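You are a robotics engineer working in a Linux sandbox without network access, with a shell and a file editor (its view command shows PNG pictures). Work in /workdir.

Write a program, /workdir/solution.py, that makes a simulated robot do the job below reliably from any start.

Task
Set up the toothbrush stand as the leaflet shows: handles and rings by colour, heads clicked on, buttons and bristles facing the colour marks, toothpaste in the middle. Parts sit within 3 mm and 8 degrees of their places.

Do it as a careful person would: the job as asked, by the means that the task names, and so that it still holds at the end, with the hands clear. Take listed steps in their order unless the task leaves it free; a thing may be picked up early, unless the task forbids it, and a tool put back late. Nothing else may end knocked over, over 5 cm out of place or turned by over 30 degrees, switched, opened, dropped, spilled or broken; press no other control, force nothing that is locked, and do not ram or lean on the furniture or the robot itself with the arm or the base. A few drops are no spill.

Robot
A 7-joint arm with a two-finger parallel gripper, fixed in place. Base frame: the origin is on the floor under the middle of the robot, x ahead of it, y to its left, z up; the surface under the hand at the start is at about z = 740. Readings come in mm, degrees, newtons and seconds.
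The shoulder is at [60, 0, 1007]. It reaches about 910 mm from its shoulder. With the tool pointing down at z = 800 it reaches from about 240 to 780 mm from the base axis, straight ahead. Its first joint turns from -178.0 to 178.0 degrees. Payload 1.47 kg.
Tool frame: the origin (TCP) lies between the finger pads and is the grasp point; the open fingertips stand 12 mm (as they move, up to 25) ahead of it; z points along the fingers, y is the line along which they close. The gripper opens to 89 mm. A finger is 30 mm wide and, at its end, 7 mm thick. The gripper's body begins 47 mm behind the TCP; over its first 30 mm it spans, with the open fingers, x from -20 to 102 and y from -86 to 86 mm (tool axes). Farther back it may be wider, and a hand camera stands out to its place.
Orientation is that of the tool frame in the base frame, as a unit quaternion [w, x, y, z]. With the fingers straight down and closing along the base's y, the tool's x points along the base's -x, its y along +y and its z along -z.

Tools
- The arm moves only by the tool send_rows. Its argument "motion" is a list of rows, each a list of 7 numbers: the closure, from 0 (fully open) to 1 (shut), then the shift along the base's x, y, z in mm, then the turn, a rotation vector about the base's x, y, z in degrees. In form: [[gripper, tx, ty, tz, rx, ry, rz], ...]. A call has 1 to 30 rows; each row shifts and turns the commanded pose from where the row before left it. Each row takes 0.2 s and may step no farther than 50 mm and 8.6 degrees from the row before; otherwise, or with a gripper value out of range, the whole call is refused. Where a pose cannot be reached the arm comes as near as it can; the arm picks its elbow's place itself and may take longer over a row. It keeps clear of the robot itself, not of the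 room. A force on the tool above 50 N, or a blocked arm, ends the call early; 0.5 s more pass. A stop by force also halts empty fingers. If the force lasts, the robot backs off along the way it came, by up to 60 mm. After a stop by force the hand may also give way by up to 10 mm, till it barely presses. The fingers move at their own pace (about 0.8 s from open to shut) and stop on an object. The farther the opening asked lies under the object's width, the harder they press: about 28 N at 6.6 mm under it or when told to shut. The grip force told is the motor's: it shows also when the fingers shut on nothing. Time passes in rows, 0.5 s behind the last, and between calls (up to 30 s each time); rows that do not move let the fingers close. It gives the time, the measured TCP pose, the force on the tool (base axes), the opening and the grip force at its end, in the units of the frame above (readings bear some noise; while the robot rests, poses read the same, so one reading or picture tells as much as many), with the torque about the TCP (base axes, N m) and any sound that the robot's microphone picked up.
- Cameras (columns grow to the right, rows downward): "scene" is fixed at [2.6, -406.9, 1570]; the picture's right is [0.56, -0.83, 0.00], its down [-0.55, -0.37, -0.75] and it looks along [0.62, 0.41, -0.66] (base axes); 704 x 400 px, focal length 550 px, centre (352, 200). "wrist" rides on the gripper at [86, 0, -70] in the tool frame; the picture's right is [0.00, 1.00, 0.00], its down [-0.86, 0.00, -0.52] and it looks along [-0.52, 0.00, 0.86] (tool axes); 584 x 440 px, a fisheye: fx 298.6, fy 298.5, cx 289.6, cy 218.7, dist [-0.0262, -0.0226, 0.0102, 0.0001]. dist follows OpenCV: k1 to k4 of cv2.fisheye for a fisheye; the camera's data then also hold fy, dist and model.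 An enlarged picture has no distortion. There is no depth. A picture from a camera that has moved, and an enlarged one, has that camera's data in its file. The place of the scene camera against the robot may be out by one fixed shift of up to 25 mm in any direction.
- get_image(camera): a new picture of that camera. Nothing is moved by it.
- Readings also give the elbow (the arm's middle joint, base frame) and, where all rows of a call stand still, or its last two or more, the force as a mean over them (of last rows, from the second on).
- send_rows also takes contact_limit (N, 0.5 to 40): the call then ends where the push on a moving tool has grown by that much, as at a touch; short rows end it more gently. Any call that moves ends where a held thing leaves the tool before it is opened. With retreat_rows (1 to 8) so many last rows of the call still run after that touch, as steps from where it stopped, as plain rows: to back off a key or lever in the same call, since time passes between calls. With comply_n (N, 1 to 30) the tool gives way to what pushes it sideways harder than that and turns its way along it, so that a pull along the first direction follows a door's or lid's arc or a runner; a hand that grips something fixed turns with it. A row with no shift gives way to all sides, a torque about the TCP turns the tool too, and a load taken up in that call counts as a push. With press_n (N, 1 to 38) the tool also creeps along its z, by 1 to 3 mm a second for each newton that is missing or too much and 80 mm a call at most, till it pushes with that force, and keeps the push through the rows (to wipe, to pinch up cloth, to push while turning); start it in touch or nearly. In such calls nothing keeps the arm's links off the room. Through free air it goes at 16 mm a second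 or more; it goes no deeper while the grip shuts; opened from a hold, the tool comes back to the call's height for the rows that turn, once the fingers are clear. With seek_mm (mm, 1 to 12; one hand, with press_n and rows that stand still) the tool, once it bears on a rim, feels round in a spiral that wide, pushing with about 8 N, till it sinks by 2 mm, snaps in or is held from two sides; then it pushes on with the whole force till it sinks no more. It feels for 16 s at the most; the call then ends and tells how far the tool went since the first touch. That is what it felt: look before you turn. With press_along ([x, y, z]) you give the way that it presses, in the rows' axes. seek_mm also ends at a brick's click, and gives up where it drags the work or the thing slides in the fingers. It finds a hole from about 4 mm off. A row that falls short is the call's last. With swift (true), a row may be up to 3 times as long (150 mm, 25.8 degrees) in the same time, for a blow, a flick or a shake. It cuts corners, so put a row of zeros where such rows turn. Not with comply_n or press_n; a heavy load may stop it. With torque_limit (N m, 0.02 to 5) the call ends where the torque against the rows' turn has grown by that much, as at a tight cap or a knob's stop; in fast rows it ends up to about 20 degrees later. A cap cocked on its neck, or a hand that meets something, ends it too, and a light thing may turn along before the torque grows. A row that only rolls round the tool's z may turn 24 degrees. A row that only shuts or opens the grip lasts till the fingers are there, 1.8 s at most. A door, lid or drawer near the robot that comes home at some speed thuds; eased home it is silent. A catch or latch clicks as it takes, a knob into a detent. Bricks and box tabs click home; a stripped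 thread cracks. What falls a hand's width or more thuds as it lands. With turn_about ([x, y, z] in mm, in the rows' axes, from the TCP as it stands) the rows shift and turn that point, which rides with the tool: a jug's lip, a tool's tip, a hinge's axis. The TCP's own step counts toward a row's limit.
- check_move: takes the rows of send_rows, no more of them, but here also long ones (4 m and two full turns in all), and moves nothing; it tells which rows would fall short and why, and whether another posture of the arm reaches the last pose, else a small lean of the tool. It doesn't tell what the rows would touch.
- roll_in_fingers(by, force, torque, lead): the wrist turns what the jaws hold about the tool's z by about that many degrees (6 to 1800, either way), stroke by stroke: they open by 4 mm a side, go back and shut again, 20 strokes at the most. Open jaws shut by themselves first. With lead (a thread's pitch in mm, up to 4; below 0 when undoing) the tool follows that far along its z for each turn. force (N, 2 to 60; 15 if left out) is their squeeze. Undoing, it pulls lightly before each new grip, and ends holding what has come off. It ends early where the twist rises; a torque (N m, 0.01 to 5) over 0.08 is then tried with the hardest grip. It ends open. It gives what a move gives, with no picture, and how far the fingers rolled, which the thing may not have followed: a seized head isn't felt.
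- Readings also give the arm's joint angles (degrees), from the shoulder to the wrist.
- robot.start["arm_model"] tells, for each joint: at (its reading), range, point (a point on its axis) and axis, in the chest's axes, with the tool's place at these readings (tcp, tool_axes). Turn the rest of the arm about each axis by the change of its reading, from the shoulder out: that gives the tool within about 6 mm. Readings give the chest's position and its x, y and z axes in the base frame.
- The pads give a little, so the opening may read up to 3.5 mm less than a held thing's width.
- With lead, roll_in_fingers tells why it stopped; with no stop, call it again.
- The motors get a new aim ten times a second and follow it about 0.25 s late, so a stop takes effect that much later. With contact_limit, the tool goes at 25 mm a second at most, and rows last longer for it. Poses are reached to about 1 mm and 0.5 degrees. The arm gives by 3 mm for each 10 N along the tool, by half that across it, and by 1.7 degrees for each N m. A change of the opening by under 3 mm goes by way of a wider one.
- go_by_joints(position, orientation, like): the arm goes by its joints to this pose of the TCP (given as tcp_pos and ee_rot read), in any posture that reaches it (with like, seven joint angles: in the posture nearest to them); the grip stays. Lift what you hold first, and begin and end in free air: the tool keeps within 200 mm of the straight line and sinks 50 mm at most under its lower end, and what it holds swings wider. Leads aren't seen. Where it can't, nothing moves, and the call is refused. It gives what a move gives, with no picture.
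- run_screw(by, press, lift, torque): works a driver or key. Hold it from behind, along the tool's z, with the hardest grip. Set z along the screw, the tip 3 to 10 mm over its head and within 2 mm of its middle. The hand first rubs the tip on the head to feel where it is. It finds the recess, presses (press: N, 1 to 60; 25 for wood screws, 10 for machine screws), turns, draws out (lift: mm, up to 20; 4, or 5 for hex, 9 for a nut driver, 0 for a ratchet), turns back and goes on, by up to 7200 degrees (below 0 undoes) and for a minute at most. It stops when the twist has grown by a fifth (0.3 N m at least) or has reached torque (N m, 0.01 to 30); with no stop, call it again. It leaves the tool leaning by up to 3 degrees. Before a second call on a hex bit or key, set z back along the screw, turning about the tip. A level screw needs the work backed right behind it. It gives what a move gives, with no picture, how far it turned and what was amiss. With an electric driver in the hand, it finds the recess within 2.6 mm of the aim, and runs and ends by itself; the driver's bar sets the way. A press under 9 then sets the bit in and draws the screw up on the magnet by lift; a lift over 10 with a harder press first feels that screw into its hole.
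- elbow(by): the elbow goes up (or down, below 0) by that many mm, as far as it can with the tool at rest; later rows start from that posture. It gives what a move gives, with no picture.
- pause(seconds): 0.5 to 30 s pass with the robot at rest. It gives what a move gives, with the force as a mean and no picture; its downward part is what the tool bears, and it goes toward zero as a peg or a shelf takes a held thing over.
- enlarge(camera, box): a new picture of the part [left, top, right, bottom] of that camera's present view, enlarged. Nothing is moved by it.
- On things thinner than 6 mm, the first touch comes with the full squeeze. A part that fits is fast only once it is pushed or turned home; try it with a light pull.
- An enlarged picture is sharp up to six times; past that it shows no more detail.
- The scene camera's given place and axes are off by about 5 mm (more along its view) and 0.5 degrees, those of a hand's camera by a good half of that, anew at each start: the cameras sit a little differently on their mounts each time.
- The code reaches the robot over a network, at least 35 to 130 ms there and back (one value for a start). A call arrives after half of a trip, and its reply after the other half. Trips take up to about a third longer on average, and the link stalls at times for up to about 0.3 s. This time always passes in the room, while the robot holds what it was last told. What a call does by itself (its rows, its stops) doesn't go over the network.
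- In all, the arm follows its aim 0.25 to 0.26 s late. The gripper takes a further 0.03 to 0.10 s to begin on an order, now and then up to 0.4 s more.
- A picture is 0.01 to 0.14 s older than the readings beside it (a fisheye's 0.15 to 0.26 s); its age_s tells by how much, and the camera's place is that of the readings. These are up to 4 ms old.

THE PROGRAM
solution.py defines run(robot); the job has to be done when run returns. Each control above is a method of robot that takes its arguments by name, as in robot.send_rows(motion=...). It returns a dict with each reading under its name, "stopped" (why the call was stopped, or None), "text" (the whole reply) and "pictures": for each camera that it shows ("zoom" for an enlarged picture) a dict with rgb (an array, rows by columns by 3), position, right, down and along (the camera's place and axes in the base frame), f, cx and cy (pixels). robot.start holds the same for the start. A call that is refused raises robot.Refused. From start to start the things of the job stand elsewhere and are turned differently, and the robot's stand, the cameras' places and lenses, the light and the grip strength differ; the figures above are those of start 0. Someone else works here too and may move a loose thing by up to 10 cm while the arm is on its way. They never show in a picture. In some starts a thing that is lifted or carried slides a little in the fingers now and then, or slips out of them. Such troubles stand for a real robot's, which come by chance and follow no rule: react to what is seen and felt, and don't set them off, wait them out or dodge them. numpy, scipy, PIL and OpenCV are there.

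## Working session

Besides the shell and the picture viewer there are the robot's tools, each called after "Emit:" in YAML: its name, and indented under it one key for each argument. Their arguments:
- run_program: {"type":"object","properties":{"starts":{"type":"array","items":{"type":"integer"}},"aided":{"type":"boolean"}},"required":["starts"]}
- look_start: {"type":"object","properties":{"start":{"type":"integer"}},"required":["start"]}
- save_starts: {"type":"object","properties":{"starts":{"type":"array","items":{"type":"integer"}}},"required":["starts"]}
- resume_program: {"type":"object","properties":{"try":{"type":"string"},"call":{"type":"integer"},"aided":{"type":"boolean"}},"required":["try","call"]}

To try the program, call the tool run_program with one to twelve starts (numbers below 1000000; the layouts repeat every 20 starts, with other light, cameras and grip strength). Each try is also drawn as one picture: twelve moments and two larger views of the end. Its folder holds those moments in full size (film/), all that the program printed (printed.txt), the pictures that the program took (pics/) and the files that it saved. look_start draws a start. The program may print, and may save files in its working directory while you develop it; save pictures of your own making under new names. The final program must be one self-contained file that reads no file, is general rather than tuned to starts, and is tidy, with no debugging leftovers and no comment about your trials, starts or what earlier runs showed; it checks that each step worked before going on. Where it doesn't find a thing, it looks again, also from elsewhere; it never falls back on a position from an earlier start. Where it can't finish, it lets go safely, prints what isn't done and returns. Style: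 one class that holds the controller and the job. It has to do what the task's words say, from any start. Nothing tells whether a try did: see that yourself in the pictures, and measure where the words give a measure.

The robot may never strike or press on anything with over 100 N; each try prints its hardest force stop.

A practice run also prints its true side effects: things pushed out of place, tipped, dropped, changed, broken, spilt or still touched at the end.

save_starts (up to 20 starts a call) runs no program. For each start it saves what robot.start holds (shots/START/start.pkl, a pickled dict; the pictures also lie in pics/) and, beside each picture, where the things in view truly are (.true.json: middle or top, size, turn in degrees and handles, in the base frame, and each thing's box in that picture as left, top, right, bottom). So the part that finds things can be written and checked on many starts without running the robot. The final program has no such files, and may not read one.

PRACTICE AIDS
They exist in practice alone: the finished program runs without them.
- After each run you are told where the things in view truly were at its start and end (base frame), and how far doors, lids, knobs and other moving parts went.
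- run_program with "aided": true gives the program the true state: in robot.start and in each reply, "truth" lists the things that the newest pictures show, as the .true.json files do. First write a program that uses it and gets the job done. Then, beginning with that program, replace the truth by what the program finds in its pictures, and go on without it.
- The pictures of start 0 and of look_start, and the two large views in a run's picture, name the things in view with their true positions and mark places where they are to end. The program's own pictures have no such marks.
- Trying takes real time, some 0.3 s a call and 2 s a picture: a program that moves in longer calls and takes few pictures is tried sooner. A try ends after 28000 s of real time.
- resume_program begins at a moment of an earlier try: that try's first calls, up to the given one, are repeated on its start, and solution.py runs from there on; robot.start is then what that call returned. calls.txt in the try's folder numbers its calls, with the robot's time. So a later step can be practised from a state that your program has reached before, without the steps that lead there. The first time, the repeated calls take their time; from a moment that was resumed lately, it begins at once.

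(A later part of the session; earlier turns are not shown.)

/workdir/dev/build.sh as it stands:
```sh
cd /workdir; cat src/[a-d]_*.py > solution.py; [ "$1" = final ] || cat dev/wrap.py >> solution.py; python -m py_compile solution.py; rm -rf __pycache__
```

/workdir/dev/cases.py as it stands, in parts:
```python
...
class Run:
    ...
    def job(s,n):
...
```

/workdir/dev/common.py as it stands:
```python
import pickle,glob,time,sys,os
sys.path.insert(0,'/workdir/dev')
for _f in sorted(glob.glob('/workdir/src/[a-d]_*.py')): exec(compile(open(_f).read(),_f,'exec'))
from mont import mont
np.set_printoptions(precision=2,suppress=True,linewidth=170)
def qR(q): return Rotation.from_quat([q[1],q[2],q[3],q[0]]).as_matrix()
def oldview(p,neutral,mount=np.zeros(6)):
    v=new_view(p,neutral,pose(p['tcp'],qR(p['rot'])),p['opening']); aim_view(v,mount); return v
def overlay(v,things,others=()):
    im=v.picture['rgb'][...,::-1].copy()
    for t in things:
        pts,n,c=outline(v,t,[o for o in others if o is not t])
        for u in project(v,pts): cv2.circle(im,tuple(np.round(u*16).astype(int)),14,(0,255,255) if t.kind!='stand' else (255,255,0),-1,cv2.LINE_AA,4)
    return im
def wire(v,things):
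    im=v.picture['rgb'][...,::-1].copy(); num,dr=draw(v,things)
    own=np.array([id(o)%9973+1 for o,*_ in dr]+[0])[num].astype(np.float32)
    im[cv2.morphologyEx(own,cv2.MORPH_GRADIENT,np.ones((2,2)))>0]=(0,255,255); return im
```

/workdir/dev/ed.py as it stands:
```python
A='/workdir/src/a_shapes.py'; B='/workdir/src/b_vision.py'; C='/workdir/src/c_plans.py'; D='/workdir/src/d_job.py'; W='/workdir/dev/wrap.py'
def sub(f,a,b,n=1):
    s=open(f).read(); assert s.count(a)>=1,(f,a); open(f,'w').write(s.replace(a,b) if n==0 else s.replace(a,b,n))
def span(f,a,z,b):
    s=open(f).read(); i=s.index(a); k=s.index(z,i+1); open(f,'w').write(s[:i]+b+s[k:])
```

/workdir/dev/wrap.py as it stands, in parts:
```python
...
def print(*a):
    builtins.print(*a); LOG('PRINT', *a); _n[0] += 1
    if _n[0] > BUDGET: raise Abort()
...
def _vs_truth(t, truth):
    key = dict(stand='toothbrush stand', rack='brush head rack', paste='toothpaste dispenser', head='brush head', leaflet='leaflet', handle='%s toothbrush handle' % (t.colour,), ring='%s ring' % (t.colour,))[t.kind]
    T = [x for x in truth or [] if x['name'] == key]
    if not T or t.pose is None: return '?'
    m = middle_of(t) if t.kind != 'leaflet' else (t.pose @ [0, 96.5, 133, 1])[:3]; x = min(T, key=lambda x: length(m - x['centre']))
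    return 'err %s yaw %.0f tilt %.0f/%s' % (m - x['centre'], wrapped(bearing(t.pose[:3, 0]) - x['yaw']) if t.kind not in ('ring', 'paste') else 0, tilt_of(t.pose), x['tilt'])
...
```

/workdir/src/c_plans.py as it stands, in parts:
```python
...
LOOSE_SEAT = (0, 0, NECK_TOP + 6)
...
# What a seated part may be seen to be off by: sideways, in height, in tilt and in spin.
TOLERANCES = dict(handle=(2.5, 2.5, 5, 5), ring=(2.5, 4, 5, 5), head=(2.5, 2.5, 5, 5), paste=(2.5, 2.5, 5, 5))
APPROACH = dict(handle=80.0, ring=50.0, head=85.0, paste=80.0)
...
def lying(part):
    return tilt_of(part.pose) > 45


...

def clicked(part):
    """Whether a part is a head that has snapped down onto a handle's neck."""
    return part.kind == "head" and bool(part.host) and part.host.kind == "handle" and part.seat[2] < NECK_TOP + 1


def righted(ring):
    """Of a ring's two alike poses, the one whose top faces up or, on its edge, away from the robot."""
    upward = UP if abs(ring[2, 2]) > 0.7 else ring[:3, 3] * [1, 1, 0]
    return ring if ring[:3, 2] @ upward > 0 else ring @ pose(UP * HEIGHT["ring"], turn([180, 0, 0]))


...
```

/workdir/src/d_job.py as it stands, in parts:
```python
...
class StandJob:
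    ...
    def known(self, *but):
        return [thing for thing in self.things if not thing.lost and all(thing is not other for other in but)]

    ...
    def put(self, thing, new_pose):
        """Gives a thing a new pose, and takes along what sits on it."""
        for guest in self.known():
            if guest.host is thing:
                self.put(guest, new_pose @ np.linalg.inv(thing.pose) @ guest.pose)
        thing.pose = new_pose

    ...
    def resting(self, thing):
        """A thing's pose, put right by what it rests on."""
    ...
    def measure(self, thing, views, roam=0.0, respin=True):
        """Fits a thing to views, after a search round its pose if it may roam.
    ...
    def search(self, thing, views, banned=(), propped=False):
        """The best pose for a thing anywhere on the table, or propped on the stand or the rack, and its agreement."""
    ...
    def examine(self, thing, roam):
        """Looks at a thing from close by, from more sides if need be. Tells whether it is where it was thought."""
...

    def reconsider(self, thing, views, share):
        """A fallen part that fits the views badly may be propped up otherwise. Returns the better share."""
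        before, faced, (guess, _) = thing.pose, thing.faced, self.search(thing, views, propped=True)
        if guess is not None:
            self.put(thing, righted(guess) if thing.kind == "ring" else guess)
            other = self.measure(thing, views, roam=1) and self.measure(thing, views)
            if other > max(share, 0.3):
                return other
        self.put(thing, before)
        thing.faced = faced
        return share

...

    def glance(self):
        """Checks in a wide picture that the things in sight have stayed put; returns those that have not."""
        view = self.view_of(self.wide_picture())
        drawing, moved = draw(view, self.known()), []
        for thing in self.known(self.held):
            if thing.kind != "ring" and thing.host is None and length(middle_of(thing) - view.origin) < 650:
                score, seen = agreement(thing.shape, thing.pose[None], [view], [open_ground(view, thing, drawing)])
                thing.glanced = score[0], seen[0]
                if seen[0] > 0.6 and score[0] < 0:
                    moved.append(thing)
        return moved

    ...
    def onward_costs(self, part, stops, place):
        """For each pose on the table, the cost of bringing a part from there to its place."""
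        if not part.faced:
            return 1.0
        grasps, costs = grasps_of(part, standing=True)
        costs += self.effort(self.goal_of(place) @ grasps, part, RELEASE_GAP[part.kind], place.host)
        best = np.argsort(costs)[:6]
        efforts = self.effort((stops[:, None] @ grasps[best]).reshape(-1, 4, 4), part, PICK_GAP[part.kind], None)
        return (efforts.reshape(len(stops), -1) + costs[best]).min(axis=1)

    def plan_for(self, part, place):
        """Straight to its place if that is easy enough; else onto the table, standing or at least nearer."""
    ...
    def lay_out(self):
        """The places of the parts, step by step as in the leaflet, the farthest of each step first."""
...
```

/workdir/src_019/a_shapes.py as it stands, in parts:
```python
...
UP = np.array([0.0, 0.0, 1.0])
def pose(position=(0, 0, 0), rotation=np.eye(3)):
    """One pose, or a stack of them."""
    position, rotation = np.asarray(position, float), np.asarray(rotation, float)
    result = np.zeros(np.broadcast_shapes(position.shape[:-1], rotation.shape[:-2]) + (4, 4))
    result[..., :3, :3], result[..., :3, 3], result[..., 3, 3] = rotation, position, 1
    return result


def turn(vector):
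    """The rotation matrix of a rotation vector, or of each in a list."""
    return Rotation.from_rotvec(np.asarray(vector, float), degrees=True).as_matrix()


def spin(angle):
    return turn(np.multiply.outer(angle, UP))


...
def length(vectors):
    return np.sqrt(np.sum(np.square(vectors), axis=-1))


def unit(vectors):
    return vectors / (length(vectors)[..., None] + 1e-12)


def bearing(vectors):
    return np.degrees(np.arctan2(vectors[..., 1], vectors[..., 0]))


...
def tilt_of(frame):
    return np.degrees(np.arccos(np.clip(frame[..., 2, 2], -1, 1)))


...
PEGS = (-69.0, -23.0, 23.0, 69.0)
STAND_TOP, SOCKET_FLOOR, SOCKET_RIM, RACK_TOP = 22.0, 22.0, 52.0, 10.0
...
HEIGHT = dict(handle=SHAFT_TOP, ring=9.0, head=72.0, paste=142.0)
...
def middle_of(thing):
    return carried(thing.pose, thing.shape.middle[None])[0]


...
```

```bash
cd /workdir; f=runs/020_start74/log.txt; n=$(grep -n 'slipped' $f | sed -n 2p | cut -d: -f1); tail -n +$((n-12)) $f | grep -v '^   \.' | cut -c1-190 | head -90
```

```text
DROP at row 11 of 15
PRINT Setback: the head slipped out of the fingers.
S204 head  -1.00 False ?
S205 head  0.47 [ 476.5 -347.5  747.2] err [-0.2  0.7  2.7] yaw 176 tilt 88/90
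S206 head propped -1.00 False ?
M208 head  P114 f1607 ok q 0.89 0.34 moved [ 0.2 -1.2 -0. ] [44.  44.8  0.8] faced err [ 0.6 -1.1 -0.1] yaw 1 tilt 90/90
M210 head  P115 f1538 ok q 0.85 0.45 moved [0.1 0.  0.6] [-0.4  0.  -0. ] faced err [ 0.7 -1.   0.3] yaw 8 tilt 91/90
M212 teal handle on stand P116 f967 ok q 0.87 0.71 moved [-0.5 -0.5 -0. ] [-0.1  0.   0.1] faced err [ 0.3 -0.5 -0.3] yaw -1 tilt 0/0
M214 head  P117 f1823 ok q 0.86 0.52 moved [-0.3  0.6  0.7] [0.5 0.6 0. ]  err [ 0.3 -0.3  2. ] yaw -0 tilt 93/94
M216 head  P118 f1823 ok q 0.79 0.55 moved [ 0.4 -0.5 -1. ] [-0.2 -0.6  0. ]  err [ 0.7 -0.9  0.6] yaw -0 tilt 93/94
PLAN head to table lean 60 slant 0 cost 8.8 [532.7 -83.4 740. ]
PLAN head to table lean 60 slant 0 cost 7.9 [ 427.7 -367.7  740. ]
PLAN head to table lean 20 slant 0 cost 6.7 [475.7 240.  740. ]
M218 head on rack P119 f1821 ok q 0.76 0.54 moved [-0.1  0.3 -0. ] [-0.  -0.1  0.5] faced err [ 0.1 -0.9 -0.3] yaw 1 tilt 0/0
G 575 [] leaflet 0.44/0.6 stand 0.28/0.9 paste 0.49/0.9 rack 0.68/0.9 head 0.43/0.9
PLAN head to table lean 20 slant 0 cost 6.7 [475.7 240.  740. ]
M220 head on rack P121 f1516 ok q 0.76 0.07 moved [-0.1 -0.1  0. ] [-0.   0.1 -0.1] faced err [ 0.1 -1.  -0.3] yaw 0 tilt 0/0
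DROP at row 4 of 14
PRINT Setback: the head slipped out of the fingers.
S221 head  0.19 [705.2 131.1 747.1] err [ 94.9 220.5  -0.6] yaw -146 tilt 88/94
S222 head  0.23 [ 739.1 -332.4  740. ] err [  0.1   0.1 -10.3] yaw -154 tilt 0/0
S223 head propped -1.00 False ?
M225 head  P136 f1761 ok q 0.71 0.42 moved [ 7.3 -3.2  0. ] [  0.  -0. 154.] faced err [  6.1   0.2 -10.3] yaw -0 tilt 0/0
M227 head  P137 f1823 ok q 0.81 0.55 moved [-0.1  0.   0.1] [2.2 0.5 0.5]  err [ 0.4 -1.1  2. ] yaw 0 tilt 91/94
M229 head  P138 f1823 ok q 0.78 0.57 moved [ 0.1 -0.2  0.1] [-1.4 -1.3 -0.4] faced err [ 0.7 -1.1  0.9] yaw -0 tilt 93/94
PLAN head to table lean 60 slant 0 cost 9.2 [532.7 -83.4 740. ]
PLAN head to table lean 60 slant 0 cost 8.0 [ 427.7 -367.7  740. ]
M231 head  P139 f1823 ok q 0.89 0.36 moved [-0.2 -0.3 -0. ] [ 0.1 -0.3 -0. ] faced err [ 0.5 -1.4  0.4] yaw 2 tilt 90/90
M233 head  P140 f1823 ok q 0.84 0.46 moved [0.  0.1 0.7] [-0.2  0.   0. ] faced err [ 0.5 -1.3  1. ] yaw 6 tilt 90/90
G 629 [] paste 0.68/0.9 rack 0.63/0.8 head 0.49/0.9 head 0.40/0.9 head 0.37/0.7
PLAN head to table lean 60 slant 0 cost 7.8 [ 427.7 -367.7  740. ]
M235 head  P142 f1207 ok q 0.77 0.37 moved [ 1.4  1.2 -0.8] [ 0.   0.4 -0.1] faced err [ 1.9 -0.1  0.1] yaw 9 tilt 91/90
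H237 head ['0.53', '0.57', '0.57', '0.58', '0.62'] was err [ 0.9 -0.1  1.6] yaw -5 tilt 0/1 now err [ 1.7 -0.  -2.2] yaw -2 tilt 0/1
M243 head  P144 f1823 ok q 0.86 0.07 moved [-0.2  0.1 -0. ] [0.  0.  1.7] faced err [ 0.9 -0.7 -0.3] yaw 1 tilt 0/0
G 651 ['head'] paste 0.67/0.9 head 0.11/0.5 head -0.18/0.8
M245 head  P146 f1823 ok q 0.85 0.06 moved [-0.1 -0.2 -0. ] [-0.  -0.   0.2] faced err [ 0.9 -1.  -0.3] yaw 1 tilt 0/0
PLAN head to purple handle lean 20 slant 0 cost 1.4 [650.5  92.3 911.4]
M247 head  P147 f1687 ok q 0.82 0.12 moved [ 0.2  0.3 -0. ] [-0. -0.  0.] faced err [ 1.  -0.7 -0.3] yaw 1 tilt 0/0
H249 head ['0.56', '0.57'] was err [ 0.   0.6 -0.3] yaw 0 tilt 0/0 now err [ 0.2 -0.3 -0.8] yaw -0 tilt 1/0 host q0.79 err [ 1.  -0.1 -0.3] yaw 1 tilt 0/0
H253 head ['0.54', '0.53', '0.30', '0.28', '0.54'] was err [ 0.5 -1.2 -1. ] yaw -0 tilt 0/1 now err [ 0.6 -1.1 -1.1] yaw -0 tilt 0/1 host q0.79 err [ 1.2 -0.1 -0.2] yaw 1 tilt 0/0
M260 purple handle on stand P150 f1625 ok q 0.83 0.61 moved [-0.1 -0.7 -0. ] [-0.2 -0.3 -0.1] faced err [ 0.7  0.5 -0.3] yaw -1 tilt 0/0
M261 head on handle P150 f1625 ok q 0.78 0.36 moved [ 0.1 -0.2  0.2] [0.  0.3 1. ] faced err [ 0.5 -0.4  0.4] yaw 0 tilt 0/0
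FIT purple head [0.2 0.2 0.3 1. ]
PLAN head to table lean 60 slant 0 cost 9.3 [532.7 -83.4 740. ]
M263 head  P151 f1823 ok q 0.87 0.55 moved [0.  0.6 0.8] [-0.8  1.5 -0.1]  err [ 0.7 -0.4  2. ] yaw -0 tilt 93/94
M265 head  P152 f1823 ok q 0.80 0.55 moved [ 0.2 -0.4 -1.7] [ 0.  -0.8  0. ]  err [ 0.9 -0.8  0. ] yaw -0 tilt 93/94
G 690 [] leaflet 0.35/0.5 stand 0.43/0.6 rack 0.68/0.9 head 0.53/0.9 head 0.08/0.9
PLAN head to table lean 60 slant 0 cost 8.9 [532.7 -83.4 740. ]
M267 head  P154 f1202 ok q 0.74 0.46 moved [-1.4  1.8  1.7] [-0.2  0.2 -0.2]  err [-0.4  1.   1.8] yaw -1 tilt 93/94
H269 head ['0.52', '0.50', '0.00', '0.00', '0.65'] was err [-0.5 -1.4  1.4] yaw -10 tilt 0/0 now err [ 0.2 -0.5 -2.4] yaw -1 tilt 3/0
M275 head  P156 f1823 ok q 0.81 0.26 moved [ 0.9  1.1 -0. ] [0.  0.  1.1] faced err [ 1.  -1.  -0.3] yaw 0 tilt 0/0
G 715 ['head'] leaflet 0.25/0.3 paste 0.46/0.3 rack 0.64/0.9 head 0.06/0.9 head -0.11/0.9
M277 head  P158 f1823 ok q 0.77 0.42 moved [-4.3 -5.9 -0. ] [-0.  -0.  -0.4] faced err [  1.8  -5.7 -10.3] yaw -1 tilt 0/0
PLAN head to orange handle lean 20 slant 0 cost 2.0 [589.1  98.8 911.4]
M279 head  P159 f1698 ok q 0.79 0.21 moved [-0.2  0.4 -0. ] [-0.  -0.  -0.1] faced err [ 0.7 -0.7 -0.3] yaw 0 tilt 0/0
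H281 head ['0.63', '0.63'] was err [ 0.   0.5 -0.9] yaw 0 tilt 0/0 now err [ 0.6 -0.8 -0.7] yaw -0 tilt 1/0 host q0.82 err [ 0.7  0.1 -0.3] yaw 0 tilt 0/0
H285 head ['0.66', '0.67'] was err [ 0.9 -1.1 -1. ] yaw 0 tilt 0/1 now err [ 0.5 -1.1 -1. ] yaw 0 tilt 0/1 host q0.82 err [ 0.4  0.1 -0.3] yaw 0 tilt 0/0
M289 orange handle on stand P162 f1354 ok q 0.88 0.71 moved [ 0.4 -0.4 -0. ] [-0.3 -0.1 -0.2] faced err [ 0.6  0.2 -0.3] yaw 0 tilt 0/0
M290 head on handle P162 f1354 ok q 0.78 0.43 moved [ 0.1 -0.2  0.3] [-0.  -0.1  1.1] faced err [0.5 0.2 0.5] yaw 0 tilt 0/1
FIT orange head [0.2 0.3 0.3 0.9]
M292 teal handle on stand P163 f968 ok q 0.87 0.75 moved [ 0.6  1.  -0. ] [ 0.  -0.1 -0.1] faced err [ 0.8  0.4 -0.3] yaw -1 tilt 0/0
PLAN head to teal handle lean 20 slant 0 cost 3.4 [781.4  77.  911.4]
M294 head  P164 f1823 ok q 0.77 0.41 moved [0.  0.6 0. ] [ 0.  -0.   0.2] faced err [  1.8  -5.2 -10.3] yaw -1 tilt 0/0
G 753 [] leaflet 0.46/0.8 paste 0.59/0.9 rack 0.75/0.9 head 0.08/0.9
PLAN head to teal handle lean 20 slant 0 cost 3.4 [781.4  77.  911.4]
M296 head  P166 f1613 ok q 0.61 0.12 moved [-2.9  7.3  0. ] [-0.  -0.   0.4] faced err [ -1.1   2.2 -10.3] yaw -0 tilt 0/0
PRINT Setback: the head is no longer where it was.
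M298 teal handle on stand P167 f967 ok q 0.87 0.73 moved [-0.  -0.1  0. ] [0.  0.  0.1] faced err [ 0.8  0.3 -0.3] yaw -1 tilt 0/0
PLAN head to teal handle lean 20 slant 0 cost 3.3 [781.5  76.8 911.4]
M300 head  P168 f1823 ok q 0.77 0.42 moved [ 3.2 -7.6 -0. ] [ 0.   0.  -0.4] faced err [  2.   -5.4 -10.3] yaw -1 tilt 0/0
G 765 [] leaflet 0.46/0.8 paste 0.56/0.9 rack 0.78/0.9 head 0.11/0.9
PLAN head to teal handle lean 20 slant 0 cost 3.4 [781.5  76.8 911.4]
M302 head  P170 f1613 ok q 0.61 0.14 moved [-3.5  6.5  0. ] [-0.  -0.   0.4] faced err [ -1.4   1.1 -10.3] yaw -0 tilt 0/0
PRINT Setback: the head is no longer where it was.
M304 teal handle on stand P171 f969 ok q 0.87 0.74 moved [ 0.1 -0.1 -0. ] [ 0.  -0.   0.1] faced err [ 0.9  0.2 -0.3] yaw -1 tilt 0/0
PLAN head to teal handle lean 20 slant 0 cost 3.3 [781.5  76.7 911.4]
M306 head  P172 f1823 ok q 0.77 0.40 moved [ 3.7 -6.6 -0. ] [ 0.   0.  -0.5] faced err [  2.2  -5.5 -10.3] yaw -1 tilt 0/0
G 776 [] leaflet 0.46/0.8 paste 0.58/0.9 rack 0.78/0.9 head 0.14/0.9
PLAN head to teal handle lean 20 slant 0 cost 3.4 [781.5  76.7 911.4]
M308 head  P174 f1611 ok q 0.62 0.14 moved [-3.6  6.8  0. ] [-0.  -0.   0.4] faced err [ -1.4   1.3 -10.3] yaw -0 tilt 0/0
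PRINT Setback: the head is no longer where it was.
M310 teal handle on stand P175 f971 ok q 0.88 0.73 moved [-0.3 -0.  -0. ] [-0.   0.  -0.2] faced err [ 0.6  0.2 -0.3] yaw -1 tilt 0/0
PLAN head to teal handle lean 20 slant 0 cost 3.3 [781.3  76.7 911.4]
M312 head  P176 f1823 ok q 0.77 0.38 moved [ 3.5 -6.6 -0. ] [ 0.   0.  -0.2] faced err [  2.1  -5.3 -10.3] yaw -0 tilt 0/0
G 787 [] leaflet 0.46/0.8 paste 0.54/0.9 rack 0.75/0.9 head 0.13/0.9
PLAN head to teal handle lean 20 slant 0 cost 3.4 [781.3  76.7 911.4]
M314 head  P178 f1623 ok q 0.61 0.15 moved [-3.7  6.4  0. ] [-0.  -0.   0.4] faced err [ -1.7   1.1 -10.3] yaw -0 tilt 0/0
PRINT Setback: the head is no longer where it was.
M316 paste  P179 f1516 ok q 0.64 0.54 moved [-1.   1.2 -0. ] [ 0. -0. -0.]  err [ 0.2 -0.8 -0. ] yaw 0 tilt 0/0
G 795 [] paste 0.55/0.8 rack 0.62/0.7 head 0.01/0.9
```

```bash
cd /workdir; f=runs/020_start42/log.txt; n=$(grep -n 'head slipped' $f | sed -n 1p | cut -d: -f1); tail -n +$((n-8)) $f | cut -c1-170 | head -12;  tail -n +$((n)) $f | grep -v '^   \.' | cut -c1-190 | head -70
```

```text
   .500 send_rows2 t911 r1369  [757.7, -315.1, 781.8] F [0.5, 0.1, -0.3] op 32.5 q [-19  59 -13  67  46  36 -63] 
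   .501 send_rows2 t912 r1370  [757.7, -315.1, 781.6] F [0.1, 0.0, -0.1] op 32.5 q [-19  59 -13  67  46  36 -63] 
   .502 send_rows2 t913 r1371  [758.5, -315.5, 781.5] F [0.4, 0.7, 1.1] op 32.5 q [-19  59 -12  67  47  36 -64] 
   .503 send_rows1 t914 r1372  [758.5, -315.5, 781.4] F [-0.8, -0.1, 0.9] op 13.2 q [-20  59 -12  67  47  36 -64] 
   .504 send_rows6 t916 r1374  [758.4, -315.2, 813.9] F [0.7, 0.5, -0.2] op 13.2 q [-19  56 -13  68  45  38 -62] 
DROP at row 5 of 22
   .505 send_rows22 t921 r1380  [471.8, 100.7, 976.2] F [0.6, 0.5, 0.7] op 0.1 q [ 10 -18  -7 140  33  48 -82]  heard: thud
   .506 pause0 t924 r1381  [471.9, 100.6, 976.3] F [-0.4, -0.1, 0.2] op 0.1 q [ 10 -18  -7 140  33  48 -82] 
PRINT Setback: the head slipped out of the fingers.
   .507 send_rows1 t925 r1384  [471.9, 100.6, 976.3] F [0.6, -0.2, 0.1] op 18.1 q [ 10 -18  -7 140  33  48 -82] 
   .508 send_rows6 t927 r1386  [461.4, 76.9, 1018.4] F [-0.5, 0.0, -0.5] op 18.1 q [  8 -23  -9 138  29  56 -80] 
   .509 send_rows8 t929 r1388  [444.0, -8.2, 1130.3] F [0.4, -0.3, -0.1] op 18.1 q [  6 -21 -20 115  22  84 -90] 
PRINT Setback: the head slipped out of the fingers.
M296 red handle on stand P126 f1427 ok q 0.84 0.37 moved [-0.2 -0.3 -0. ] [-0.1  0.1  0.2] faced err [-1.2 -0.9 -0.3] yaw 0 tilt 0/0
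M297 head on handle P126 f1427 FAIL q 0.02 -0.57 moved [0. 0. 0.] [0. 0. 0.]  err [-63.4   1.1   6.2] yaw -0 tilt 0/0
S298 head  -1.00 False ?
S299 head  0.26 [448.7 107.  740. ] err [ -85.5    7.7 -171.3] yaw 83 tilt 0/0
S300 head propped 0.32 [438.4 115.9 785.6] err [ -79.3  -13.5 -166. ] yaw 32 tilt 95/0
M302 head  P141 f1821 FAIL q 0.12 -0.23 moved [0. 0. 0.] [0. 0. 0.]  err [ -85.5    7.7 -171.3] yaw 83 tilt 0/0
S303 head  0.22 [483.8 131.2 740. ] err [ -52.6   30.5 -171.3] yaw -13 tilt 0/0
S304 head propped 0.41 [499.1  53.4 782.7] err [ -65.6  -25.1 -169.8] yaw -123 tilt 96/0
M306 head  P142 f1292 FAIL q 0.07 0.05 moved [0. 0. 0.] [0. 0. 0.]  err [ -65.6  -25.1 -169.8] yaw -123 tilt 96/0
S307 head propped 0.65 [452.5 146.2 774.1] err [ -85.7   11.8 -168.5] yaw -2 tilt 80/0
M308 head  P142 f1292 FAIL q 0.37 0.57 moved [0. 0. 0.] [0. 0. 0.]  err [ -85.7   11.8 -168.5] yaw -2 tilt 80/0
S309 head  0.22 [483.7 132.9 740. ] err [ -53.    32.3 -171.3] yaw -21 tilt 0/0
S310 head propped 0.27 [452.5 150.9 775.9] err [ -89.7   19.  -158.3] yaw -10 tilt 66/0
M312 head  P143 f1810 FAIL q 0.00 0.00 moved [0. 0. 0.] [0. 0. 0.]  err [ -53.    32.3 -171.3] yaw -21 tilt 0/0
S313 head  0.25 [ 655.4 -256.7  747.3] err [ 0.1 -0.8 -5.6] yaw -176 tilt 88/108
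S314 head propped 0.29 [448.   94.2 762.5] err [ -87.4   22.2 -161.2] yaw 46 tilt 51/0
M316 head  P144 f1617 FAIL q 0.17 -0.11 moved [0. 0. 0.] [0. 0. 0.]  err [ 0.1 -0.8 -5.6] yaw -176 tilt 88/108
S317 head propped 0.08 [ 731.5 -240.3  797.4] err [ 69.2 -26.6  17.3] yaw 67 tilt 137/108
M318 head  P144 f1617 FAIL q 0.35 0.00 moved [0. 0. 0.] [0. 0. 0.]  err [ 69.2 -26.6  17.3] yaw 67 tilt 137/108
S319 head  0.30 [ 680.7 -228.5  740. ] err [-0.5  4.3 20.7] yaw 54 tilt 0/108
S320 head propped 0.52 [ 694.4 -216.4  752.2] err [-14.7   9.7  18.8] yaw -124 tilt 53/108
M322 head  P161 f1350 FAIL q 0.07 -0.27 moved [0. 0. 0.] [0. 0. 0.]  err [-14.7   9.7  18.8] yaw -124 tilt 53/108
S323 head propped 0.14 [ 749.9 -297.1  802.4] err [ 50.3 -61.8  17.2] yaw 35 tilt 148/108
M324 head  P161 f1350 FAIL q 0.10 0.00 moved [0. 0. 0.] [0. 0. 0.]  err [ 50.3 -61.8  17.2] yaw 35 tilt 148/108
S325 head  0.31 [545.1  54.2 747.4] err [  13.9  -80.2 -200.5] yaw 10 tilt 88/0
S326 head propped 0.32 [ 672.9 -240.6  810.5] err [ 5.7  8.3 27.9] yaw -18 tilt 138/108
M328 head  P162 f1615 FAIL q 0.09 -0.48 moved [0. 0. 0.] [0. 0. 0.]  err [  13.9  -80.2 -200.5] yaw 10 tilt 88/0
S329 head propped 0.29 [513.9  58.  759.6] err [ -26.6  -35.1 -152.4] yaw -163 tilt 9/0
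M330 head  P162 f1615 FAIL q 0.30 0.32 moved [0. 0. 0.] [0. 0. 0.]  err [ -26.6  -35.1 -152.4] yaw -163 tilt 9/0
S331 head  0.34 [ 685.2 -225.8  740. ] err [ 3.3  6.7 20.7] yaw 79 tilt 0/108
S332 head propped 0.41 [ 701.1 -210.3  752.2] err [ 3.3 18.7 28.7] yaw -9 tilt 31/108
M334 head  P163 f1654 FAIL q 0.07 -0.34 moved [0. 0. 0.] [0. 0. 0.]  err [ 3.3  6.7 20.7] yaw 79 tilt 0/108
S335 head  0.33 [ 713.6 -255.9  740. ] err [ 34.2 -24.2  20.7] yaw -22 tilt 0/108
S336 head propped -1.00 False ?
M338 head  P164 f1577 FAIL q 0.13 -0.48 moved [0. 0. 0.] [0. 0. 0.]  err [ 34.2 -24.2  20.7] yaw -22 tilt 0/108
PRINT Setback: the head is nowhere to be seen.
M340 red handle on stand P165 f958 ok q 0.92 0.69 moved [ 0.8 -0.1  0. ] [ 0.2 -0.1 -0.1] faced err [-0.6 -1.3 -0.3] yaw 0 tilt 0/0
S341 head  -1.00 False ?
S342 head  0.30 [448.3 106.8 740. ] err [ -86.4    9.1 -171.3] yaw 135 tilt 0/0
S343 head propped 0.40 [449.7  78.  769.5] err [ -89.2   14.6 -179. ] yaw 6 tilt 95/0
M345 head  P180 f1785 ok q 0.74 0.00 moved [ 25.3 -13.8  -0. ] [ 0.  -0.  -4.8]  err [ -61.    -4.9 -171.3] yaw 130 tilt 0/0
M347 head  P181 f1611 FAIL q 0.00 -0.27 moved [0. 0. 0.] [0. 0. 0.]  err [ -61.    -4.9 -171.3] yaw 130 tilt 0/0
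S348 head  0.30 [ 657.4 -257.4  747.4] err [ 1.  -0.6 -5.2] yaw -175 tilt 89/108
S349 head propped 0.28 [448.3  99.1 819.8] err [ -88.6   24.1 -153.7] yaw -177 tilt 135/0
M351 head  P182 f1635 FAIL q 0.20 -0.12 moved [0. 0. 0.] [0. 0. 0.]  err [ 1.  -0.6 -5.2] yaw -175 tilt 89/108
S352 head propped 0.48 [ 706.  -206.4  755.2] err [-0.2 -0.4 -4.1] yaw -0 tilt 100/108
M353 head  P182 f1635 ok q 0.67 0.34 moved [ 2.5  0.  -7.5] [-8.9  4.  -2.7]  err [ 1.   0.6 -6. ] yaw -1 tilt 91/108
M354 head  P182 f1635 ok q 0.68 0.32 moved [-0.1  0.  -0.1] [5.1 4.9 0.2]  err [ 1.1  0.4 -6. ] yaw -1 tilt 91/108
M356 head  P183 f1516 ok q 0.50 0.45 moved [-2.1  2.   0.7] [-126.  -123.    -1.9]  err [ 0.4  1.  -9. ] yaw -178 tilt 91/108
S357 head propped 0.52 [ 704.6 -208.   753.1] err [-2.5 -1.2  1.8] yaw -179 tilt 81/108
M358 head  P183 f1516 ok q 0.87 0.56 moved [-0.4  1.6 10.6] [29.2 -3.8  4.8]  err [-0.6  0.2 -2. ] yaw -179 tilt 104/108
M359 head  P183 f1516 ok q 0.88 0.58 moved [-0.2 -0.4  1.2] [ 1.3 -2.4 -0.3]  err [-0.5  0.2 -2.3] yaw -179 tilt 107/108
G 636 [] leaflet 0.37/0.6 stand 0.25/0.8 paste 0.41/0.9 rack 0.67/0.9 head 0.66/0.9
PLAN head to table lean 60 slant 0 cost 10.0 [ 495.  -202.9  740. ]
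M361 head  P185 f1126 ok q 0.57 0.25 moved [ 0.5  1.2 -1.4] [-3.3  3.5 -0.3]  err [-0.7  0.8 -0.9] yaw -179 tilt 102/108
H363 head ['0.00', '0.28', '0.30', '0.30', '0.00', '0.00', '0.27', '0.27', '0.00', '0.00', '0.00', '0.00', '0.31'] was err [ 0.3  1.1 -0.8] yaw -179 tilt 0/4 now err [-0.2  2.9 -7.5] yaw -17
M377 head  P187 f1823 ok q 0.83 0.15 moved [ 0.1 -2.6 -0. ] [  0.    0.  178.2] faced err [-1.2 -0.2 -0.3] yaw 1 tilt 0/0
G 666 ['head'] stand 0.32/0.3 paste 0.56/0.8 rack 0.68/0.9 head -0.10/0.9
M379 head  P189 f1823 ok q 0.70 0.42 moved [ 0.1  0.4 -0. ] [ 0.  -0.  -0.5] faced err [-1.1  0.3 -0.3] yaw 1 tilt 0/0
PLAN head to red handle lean 20 slant 0 cost 1.9 [473.4 101.4 911.4]
M381 head  P190 f1700 ok q 0.76 0.19 moved [-0.  -0.3  0. ] [-0.  -0.  -0.6] faced err [-1.2  0.  -0.3] yaw 0 tilt 0/0
H383 head ['0.68', '0.66'] was err [-0.  -0.6 -0.8] yaw -0 tilt 0/0 now err [-1.6 -0.2 -1.2] yaw -0 tilt 1/0 host q0.83 err [-1.4 -1.3 -0.2] yaw 0 tilt 0/0
H387 head ['0.67', '0.67'] was err [-1.3  0.5 -1.3] yaw -0 tilt 0/1 now err [-1.2  0.4 -1.3] yaw -0 tilt 0/1 host q0.84 err [-1.5 -1.3 -0.2] yaw -0 tilt 0/0
M391 red handle on stand P193 f1338 ok q 0.92 0.69 moved [ 0.   0.2 -0. ] [-0.1  0.1  0.3] faced err [-0.4 -2.  -0.3] yaw -1 tilt 0/0
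M392 head on handle P193 f1338 ok q 0.77 0.50 moved [0.  0.1 0.1] [-0.2  0.2  0.3] faced err [-0.2 -0.7  0.3] yaw 0 tilt 0/0
FIT red head [0.1 0.1 0.3 0.6]
M394 paste  P194 f1493 ok q 0.67 0.56 moved [ 4.3  0.6 -0. ] [ 0. -0. -0.]  err [-0.6 -0.1 -0. ] yaw 0 tilt 0/0
G 700 [] leaflet 0.24/0.4 stand 0.33/0.8 paste 0.62/0.8 rack 0.69/0.9
PLAN paste to stand lean 45 slant 0 cost 2.1 [600.8  97.1 762. ]
```

```bash
cd /workdir; f=runs/020_start41/log.txt; n=$(grep -n 'missed' $f | sed -n 1p | cut -d: -f1); tail -n +$((n-16)) $f | cut -c1-190 | head -40; f=runs/020_start40/log.txt;  n=$(grep -n 'head slipped' $f | sed -n 1p | cut -d: -f1); tail -n +$((n-3)) $f | grep  'PLAN\|PRINT\|DROP\|FIT\|^H' | cut -c1-190 | head -60
```

```text
M111 purple ring  P58 f1823 ok q 0.96 0.74 moved [ 1.  -1.6 -0. ] [0. 0. 0.]  err [0.5 0.6 0.5] yaw 0 tilt 0/0
G 301 [] stand 0.38/0.9 paste 0.56/0.5 rack 0.60/0.6
PLAN purple ring to purple handle lean 15 slant 0 cost 2.1 [758.4  40.5 902.1]
   .302 send_rows1 t488 r686  [436.4, -8.5, 1014.9] F [0.0, 0.4, -0.9] op 33.7 q [  9 -19  -1 129 -18  73 104] 
   .303 send_rows10 t490 r688  [442.2, -16.4, 958.3] F [0.5, -0.1, -0.5] op 33.7 q [ 13 -14 -11 132 -10  66  51] 
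   .304 send_rows10 t493 r689  [445.6, -33.5, 908.2] F [0.0, 0.3, 0.5] op 33.7 q [ 15  -9 -21 135  -1  57  -5] 
   .305 elbow0 t494 r690  [445.7, -33.3, 908.2] F [0.5, -0.1, -0.6] op 33.7 q [ 15  -9 -21 135  -1  57  -5] 
   .306 send_rows10 t496 r692  [445.8, -60.4, 862.4] F [0.4, -0.2, -0.4] op 33.7 q [ 15  -4 -28 139  10  49 -62] 
   .307 elbow0 t497 r692  [445.9, -60.2, 862.5] F [0.0, -0.1, 0.7] op 33.7 q [ 15  -4 -28 139  10  49 -62] 
   .308 send_rows11 t500 r694  [435.8, -97.8, 818.3] F [0.4, 0.2, -0.6] op 33.7 q [  11    3  -32  142   24   42 -121] 
   .309 elbow0 t501 r695  [435.8, -97.8, 818.4] F [0.6, 0.1, 1.0] op 33.7 q [  11    3  -32  142   24   42 -120] 
M113 purple ring  P60 f1823 ok q 0.88 0.72 moved [-0.3  0.4 -0. ] [ 0. -0. -0.]  err [0.1 1.  0.5] yaw 0 tilt 0/0
   .311 send_rows1 t502 r698  [435.5, -95.4, 813.3] F [-0.1, -0.3, 0.0] op 33.7 q [  11    3  -31  142   25   41 -121] 
   .312 send_rows9 t505 r700 5 [435.8, -83.1, 769.8] F [-0.3, 0.6, 0.5] op 33.7 q [  15   11  -32  142   37   36 -129] 
   .313 send_rows2 t506 r701  [437.0, -83.3, 769.8] F [0.6, 0.0, 0.3] op 33.7 q [  14   11  -32  142   37   36 -129] 
   .314 send_rows1 t507 r702  [437.0, -83.3, 769.8] F [0.4, -0.4, -1.0] op 0.0 q [  15   11  -32  142   37   36 -129] 
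PRINT Setback: the fingers missed the purple ring.
   .315 send_rows1 t508 r703  [436.9, -83.3, 769.8] F [0.8, -0.9, -0.2] op 17.9 q [  15   11  -32  142   37   36 -129] 
   .316 send_rows5 t510 r704  [434.4, -96.8, 819.3] F [-0.4, 0.2, -0.4] op 17.9 q [  14    2  -35  142   24   42 -120] 
   .317 send_rows10 t512 r706  [530.3, -42.8, 967.0] F [-0.2, 0.0, 0.4] op 17.9 q [  18   -8  -35  132   42   48 -109] 
   .318 elbow0 t513 r707  [530.3, -42.7, 967.1] F [-0.5, -0.4, -0.6] op 17.9 q [  18   -8  -35  132   42   48 -109] 
   .319 send_rows10 t516 r709  [604.3, -48.9, 956.4] F [0.2, 0.3, 0.2] op 17.9 q [  22    1  -35  132   88   34 -116] 
   .320 elbow0 t517 r709  [604.3, -49.1, 956.5] F [0.4, -0.6, 0.1] op 17.9 q [  22    1  -35  132   88   34 -116] 
M115 purple handle on stand P61 f955 ok q 0.91 0.73 moved [-0.4 -0.3 -0. ] [-0.   0.  -0.3] faced err [-0.7  0.2 -0.3] yaw -1 tilt 0/0
   .322 send_rows6 t519 r714  [534.5, -75.3, 1005.5] F [0.1, 0.5, -0.2] op 17.9 q [  19  -13  -39  132   44   47 -102] 
   .323 elbow0 t520 r715  [534.3, -76.0, 1005.2] F [-0.4, 0.5, -0.5] op 17.9 q [  18  -13  -39  132   44   47 -102] 
   .324 send_rows8 t522 r716  [400.0, -147.2, 1014.0] F [0.0, 0.6, -0.8] op 17.9 q [  4 -25 -32 131   4  69 -87] 
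   .325 elbow0 t524 r717  [400.0, -147.2, 1013.9] F [-0.2, 0.1, -0.9] op 17.9 q [ -9 -22 -21 131  10  70 -92] 
M117 purple ring  P62 f1823 FAIL q 0.00 -0.56 moved [0. 0. 0.] [0. 0. 0.]  err [-35.9 -37.    0.5] yaw 0 tilt 0/0
S118 purple ring  0.88 [472.9 -46.5 740. ] err [-0.1  0.5  0.5] yaw 0 tilt 0/0
   .329 send_rows6 t528 r727  [437.3, -111.4, 1015.2] F [-0.4, 0.1, 0.7] op 17.9 q [ -6 -19 -17 129  12  68 -87] 
   .330 elbow0 t529 r728  [437.2, -111.4, 1015.2] F [-0.4, 0.7, 0.7] op 17.9 q [ -6 -19 -17 129  12  68 -87] 
M120 purple ring  P65 f1823 ok q 0.96 0.73 moved [ 0.8  0.6 -0. ] [-0.  0.  0.]  err [0.7 1.  0.5] yaw 0 tilt 0/0
G 332 [] stand 0.33/0.3 paste 0.55/0.7 rack 0.65/0.7
PLAN purple ring to purple handle lean 15 slant 0 cost 1.6 [758.   40.3 902. ]
   .333 send_rows1 t532 r735  [437.2, -111.4, 1015.2] F [-0.8, 0.1, 0.3] op 33.6 q [ -6 -19 -17 129  12  68 -87] 
   .334 send_rows10 t535 r737  [470.0, -57.8, 817.5] F [-0.3, -0.6, -0.3] op 33.6 q [   1    5  -14  140   26   38 -108] 
M122 purple ring  P67 f1823 ok q 0.83 0.76 moved [-0.4 -0.8 -0. ] [0. 0. 0.]  err [0.4 0.2 0.5] yaw 0 tilt 0/0
   .336 send_rows1 t536 r741  [470.3, -57.9, 812.6] F [0.8, 0.1, -0.1] op 33.6 q [   1    6  -14  140   27   38 -109] 
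   .337 send_rows9 t538 r743 5 [475.1, -47.2, 769.8] F [-0.2, -0.1, 0.5] op 33.6 q [   1   13  -11  139   34   32 -114] 
DROP at row 3 of 11
PRINT Setback: the head slipped out of the fingers.
PLAN head to table lean 20 slant 0 cost 8.6 [532.7 -83.4 740. ]
PLAN head NONE
PLAN head to orange handle lean 20 slant 0 cost 0.8 [777.3 124.8 911.4]
PLAN head to table lean 60 slant 0 cost 8.6 [538.2  41.8 740. ]
PLAN head to orange handle lean 20 slant 0 cost 0.8 [777.3 124.8 911.4]
H170 head ['0.55', '0.60'] was err [-0.9 -0.3 -0.7] yaw 1 tilt 0/1 now err [-1.3  0.7 -0.9] yaw 0 tilt 1/1 host q0.81 err [-0.6 -0.2 -0.2] yaw -0 tilt 0/0
H174 head ['0.55', '0.56', '0.00', '0.30', '0.56'] was err [-1.5  0.3 -0.8] yaw 1 tilt 0/1 now err [-1.4  0.2 -0.8] yaw 0 tilt 0/1 host q0.83 err [-0.6 -0.3 -0.2] yaw -0 tilt 0/0
FIT orange head [0.1 0.1 0.3 0.8]
PLAN head to table lean 20 slant 0 cost 8.5 [532.7 -83.4 740. ]
PLAN head to purple handle lean 20 slant 0 cost 0.8 [722.5 156.  911.4]
PLAN head to table lean 60 slant 0 cost 8.6 [538.2  41.8 740. ]
PLAN head to purple handle lean 20 slant 0 cost 0.8 [722.5 156.  911.4]
H188 head ['0.58', '0.59'] was err [-0.4 -0.3 -0.8] yaw 0 tilt 0/0 now err [-0.9 -0.  -0.8] yaw 0 tilt 1/0 host q0.79 err [-0.5 -0.7 -0.2] yaw -0 tilt 0/0
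H192 head ['0.58', '0.58'] was err [-1.3  0.4 -1.2] yaw -0 tilt 0/1 now err [-1.1  0.6 -0.9] yaw -0 tilt 0/1 host q0.81 err [-0.2 -0.6 -0.2] yaw -0 tilt 0/0
FIT purple head [0.1 0.1 0.3 0.7]
PLAN head to teal handle lean 20 slant 0 cost 0.8 [607.2 218.6 911.4]
PLAN head to table lean 60 slant 0 cost 8.6 [538.2  41.8 740. ]
PLAN head to teal handle lean 20 slant 0 cost 0.8 [607.2 218.6 911.4]
DROP at row 13 of 19
PRINT Setback: the head slipped out of the fingers.
PLAN head to table lean 45 slant -30 cost 17.5 [556.2 -73.  747.2]
PLAN head to table lean 60 slant 0 cost 10.7 [532.7 -83.4 740. ]
PLAN head to table lean 60 slant 0 cost 10.8 [532.7 -83.4 740. ]
H229 head ['0.69', '0.72', '0.74', '0.72', '0.70'] was err [-0.2 -0.3  1. ] yaw -1 tilt 0/0 now err [-0.5 -0.6 -3.2] yaw -0 tilt 1/0
PLAN head to teal handle lean 20 slant 0 cost 1.4 [607.6 218.  911.4]
H239 head ['0.57', '0.57'] was err [-1.7 -0.4  0. ] yaw -0 tilt 1/0 now err [-1.8 -0.  -0.9] yaw 0 tilt 1/0 host q0.80 err [-0.8 -0.8 -0.2] yaw -0 tilt 0/0
H243 head ['0.58', '0.56'] was err [-1.3 -0.3 -1.5] yaw -0 tilt 1/1 now err [-1.4 -0.3 -1.3] yaw -0 tilt 1/1 host q0.81 err [-1.  -1.  -0.2] yaw -0 tilt 0/0
FIT teal head [0.1 0.1 0.2 1.2]
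PLAN head to table lean 90 slant 0 cost 12.6 [574.2  41.8 747.2]
PLAN head to table lean 90 slant 0 cost 12.6 [574.2  41.8 747.2]
H256 head ['0.65', '0.66'] was err [0.2 0.1 0.1] yaw -8 tilt 90/89 now err [0.1 0.1 0.8] yaw 1 tilt 89/89
PLAN head to table lean 105 slant 0 cost 12.1 [574.2  41.8 747.2]
H265 head ['0.66', '0.71'] was err [ 0.2 -0.1 -0.1] yaw 155 tilt 90/90 now err [ 0.2 -0.2  0.8] yaw -175 tilt 90/90
PLAN head to table lean 105 slant 0 cost 12.1 [574.2  41.8 747.2]
H274 head ['0.70', '0.71'] was err [-0.2  0.1  1.1] yaw 104 tilt 90/90 now err [0.8 0.3 1.4] yaw 120 tilt 90/90
PLAN head to table lean 105 slant 0 cost 12.2 [574.2  41.8 747.2]
H283 head ['0.68', '0.69'] was err [ 0.1 -0.6 -0.1] yaw -4 tilt 90/90 now err [ 0.3 -0.   0.4] yaw 31 tilt 91/90
PLAN head to table lean 105 slant 0 cost 12.1 [574.2  41.8 747.2]
H292 head ['0.66', '0.68'] was err [-0.5 -0.4  0.1] yaw 4 tilt 91/90 now err [ 0.2 -0.3  0.7] yaw 11 tilt 91/90
PRINT Setback: the head still doesn't sit right.
PLAN head to table lean 105 slant 0 cost 12.2 [574.2  41.8 747.2]
PLAN head to table lean 105 slant 0 cost 12.5 [574.2  41.8 747.2]
H303 head ['0.71', '0.71'] was err [ 0.3 -0.1  0.4] yaw 159 tilt 90/90 now err [0.6 0.2 1.1] yaw 134 tilt 90/90
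PLAN head to table lean 105 slant 0 cost 12.2 [574.2  41.8 747.2]
H312 head ['0.68', '0.69'] was err [-0.6 -0.4  0.4] yaw 169 tilt 90/90 now err [-0.2 -0.1  0.9] yaw -143 tilt 90/90
PLAN head to table lean 60 slant 0 cost 33.6 [538.2  41.8 740. ]
H321 head ['0.72', '0.74', '0.73', '0.31', '0.74'] was err [-0.6 -0.9  0.6] yaw 1 tilt 0/0 now err [-0.3  0.6 -2.2] yaw 0 tilt 1/0
PLAN head to red handle lean 20 slant 0 cost 1.6 [553.9 247.4 911.4]
H331 head ['0.49', '0.49', '0.51', '0.00', '0.51'] was err [-0.5 -1.3 -0.4] yaw -0 tilt 0/0 now err [-0.9 -1.2 -1.8] yaw 1 tilt 1/0 host q0.87 err [-0.  -0.4 -0.3] yaw -1 tilt 0/0
H338 head ['0.50', '0.50', '0.51', '0.00', '0.51'] was err [-1.5 -0.4 -1.7] yaw 1 tilt 0/1 now err [-1.6 -0.7 -1.4] yaw 1 tilt 0/1 host q0.84 err [ 0.3 -0.7 -0.3] yaw -1 tilt 0/0
FIT red head [0.1 0.2 0.4 1.1]
PLAN paste to stand lean 45 slant 0 cost 1.4 [665.3 187.  762. ]
DROP at row 1 of 17
PRINT Setback: the paste slipped out of the fingers.
PLAN paste to stand lean 45 slant 0 cost 1.4 [665.4 187.  762. ]
H367 paste ['0.42', '0.42', '0.41', '0.40', '0.37'] was err [-0.1 -0.7  1.2] yaw 0 tilt 0/0 now err [-0.1 -0.7  1.2] yaw 0 tilt 0/0
H373 paste ['0.41', '0.43', '0.41', '0.40', '0.36'] was err [-0.4 -0.6  0.9] yaw 0 tilt 0/0 now err [-0.4 -0.6  0.9] yaw 0 tilt 0/0
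FIT middle paste [2.3 0.  0.4 0. ]
```

```bash
cd /workdir; cat > /tmp/e3.py <<'E'
exec(open('/workdir/dev/ed.py').read())
sub(D,'''"""For each pose on the table, the cost of bringing a part from there to its place."""''','''"""For each pose on the table, the cost of bringing a part from there to its place, if need be in two moves."""''')
sub(D,'''        return (efforts.reshape(len(stops), -1) + costs[best]).min(axis=1)''','''        return np.minimum((efforts.reshape(len(stops), -1) + costs[best]).min(axis=1), costs.min() + 8)''')
span(D,'    def reconsider(','    def glance(','''    def reconsider(self, part, views, share):
        """A fallen part that fits the views badly may be propped up otherwise. Returns the better share."""
        best = share, part.pose, part.faced
        guesses = [self.search(part, views, propped=True)[0]]
        if part.kind != "ring":
            guesses += [pitched(part, angle) for angle in (-15, 15)]
        for guess in guesses:
            if guess is not None and best[0] < 0.75:
                self.put(part, righted(guess) if part.kind == "ring" else guess)
                other = self.measure(part, views, roam=1) and self.measure(part, views)
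                if other > max(best[0], 0.3):
                    best = other, part.pose, part.faced
        self.put(part, best[1])
        part.faced = best[2]
        return best[0]

    def dropped_into_seat(self, part):
        """Looks whether a part sits in a vacant seat close to where it is guessed to be."""
        seats = [(place.host, LOOSE_SEAT if part.kind == "head" else place.seat)
                 for place in self.places if place.kind == part.kind]
        seats += [(self.rack, [x, 0, RACK_TOP]) for x in PEGS if part.kind == "head"]
        guess = part.pose
        for host, seat in seats:
            spot = (host.pose @ pose(seat))[:3, 3]
            taken = any(other.kind == part.kind and length(other.pose[:3, 3] - spot) < 9 for other in self.known(part))
            if not host.lost and not taken and length(spot[:2] - guess[:2, 3]) < 15:
                part.host, part.seat = host, seat
                part.pose = self.resting(part)
                if self.examine(part, roam=1):
                    return True
                part.host, part.pose = None, guess
        return False

    def locate(self, thing):
        """Measures a thing where it should be; failing that, wherever it can be found."""
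        if not thing.lost and self.examine(thing, roam=0 if thing.host and thing.faced else 1):
            return
        if thing.host:
            self.locate(thing.host)
            if self.examine(thing, roam=1) or clicked(thing):
                return
        elif thing.lost and thing.pose is not None and self.dropped_into_seat(thing):
            return
        thing.lost, thing.host, thing.faced = True, None, False
        for guess in self.guesses(thing):
            if thing is self.rack and thing.pose is not None and guess[:3, 0] @ thing.pose[:3, 0] < 0:
                guess = guess @ pose(rotation=spin(180.0))
            self.put(thing, guess)
            if not lying(thing) and self.dropped_into_seat(thing) or self.examine(thing, roam=1.5):
                return
        raise RuntimeError(f"the {thing.name} is nowhere to be seen")

''')
sub(C,'''def clicked(part):''','''def pitched(part, angle):
    """A lying part's pose with one end or the other raised."""
    rotation, middle = turn(angle * unit(np.cross(UP, part.pose[:3, 2]))), middle_of(part)
    rise = HEIGHT[part.kind] / 2 * abs(np.sin(np.radians(angle)))
    return pose(middle + rise * UP - rotation @ middle, rotation) @ part.pose


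def clicked(part):''')
sub(C,'handle=(2.5, 2.5, 5, 5), ring=(2.5, 4, 5, 5), head=(2.5, 2.5, 5, 5), paste=(2.5, 2.5, 5, 5))','handle=(3, 2.5, 5, 5), ring=(2.5, 4, 5, 5), head=(2.5, 2.5, 5, 5), paste=(3.5, 2.5, 5, 5))')
E
python /tmp/e3.py; sh dev/build.sh; cat > /tmp/s3.py <<'E'
exec(open('/workdir/dev/cases.py').read())
r=Run('020_start42')
for n in (316,351,356):
  for seed in range(2):
    j,t,V,c=r.job(n); j.random=np.random.default_rng(seed); t0=time.time(); s=j.measure(t,V,1.5); s2=j.reconsider(t,V,s)
    print(n,'%.2f %.2f'%(s,s2),_vs_truth(t,c['views'][-1]['truth']),'%.0fs'%(time.time()-t0))
wood_round=lambda spots,*a: np.ones(len(spots))
r=Run('020_start40')
for n in (263,272,281,290):
    j,t,V,c=r.job(n); t.pose=c['result']; t.faced=True; j.lay_out(); pl=[p for p in j.places if p.kind=='head' and p.colour=='red'][0]
    p=j.plan_for(t,pl); print(n,t.name,t.pose[:3,3],p and (p.host and p.host.name,p.slant,p.cost,180-tilt_of(p.grasp),p.goal[:3,3],bearing(p.goal[:3,0])))
E
export OMP_NUM_THREADS=1 OPENBLAS_NUM_THREADS=1; timeout 500 python /tmp/s3.py
```

```text
316 0.00 0.00 err [ 0.08 -0.83 -5.62] yaw -176 tilt 88/108 6s
316 0.00 0.00 err [ 0.08 -0.83 -5.62] yaw -176 tilt 88/108 6s
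351 0.00 0.81 err [-2.2  -0.27  4.46] yaw 179 tilt 86/108 5s
351 0.00 0.00 err [ 0.98 -0.59 -5.19] yaw -175 tilt 89/108 5s
356 0.00 0.89 err [-1.29 -0.35  0.9 ] yaw 1 tilt 108/108 7s
356 0.00 0.89 err [-1.29 -0.35  0.91] yaw 1 tilt 108/108 7s
263 head [574.29  42.64 747.76] (None, 0, np.float64(12.132036540288695), np.float64(105.0), array([574.17,  41.83, 747.2 ]), np.float64(89.9999999999992))
272 head [574.62  41.74 747.82] (None, 0, np.float64(12.122524427876963), np.float64(105.0), array([574.17,  41.83, 747.2 ]), np.float64(89.9999999999992))
281 head [573.79  41.5  747.68] (None, 0, np.float64(12.143891634620548), np.float64(105.0), array([574.17,  41.83, 747.2 ]), np.float64(89.99999999999906))
290 head [573.77  41.17 747.71] (None, 0, np.float64(12.13909845390571), np.float64(105.0), array([574.17,  41.83, 747.2 ]), np.float64(89.99999999999926))
```

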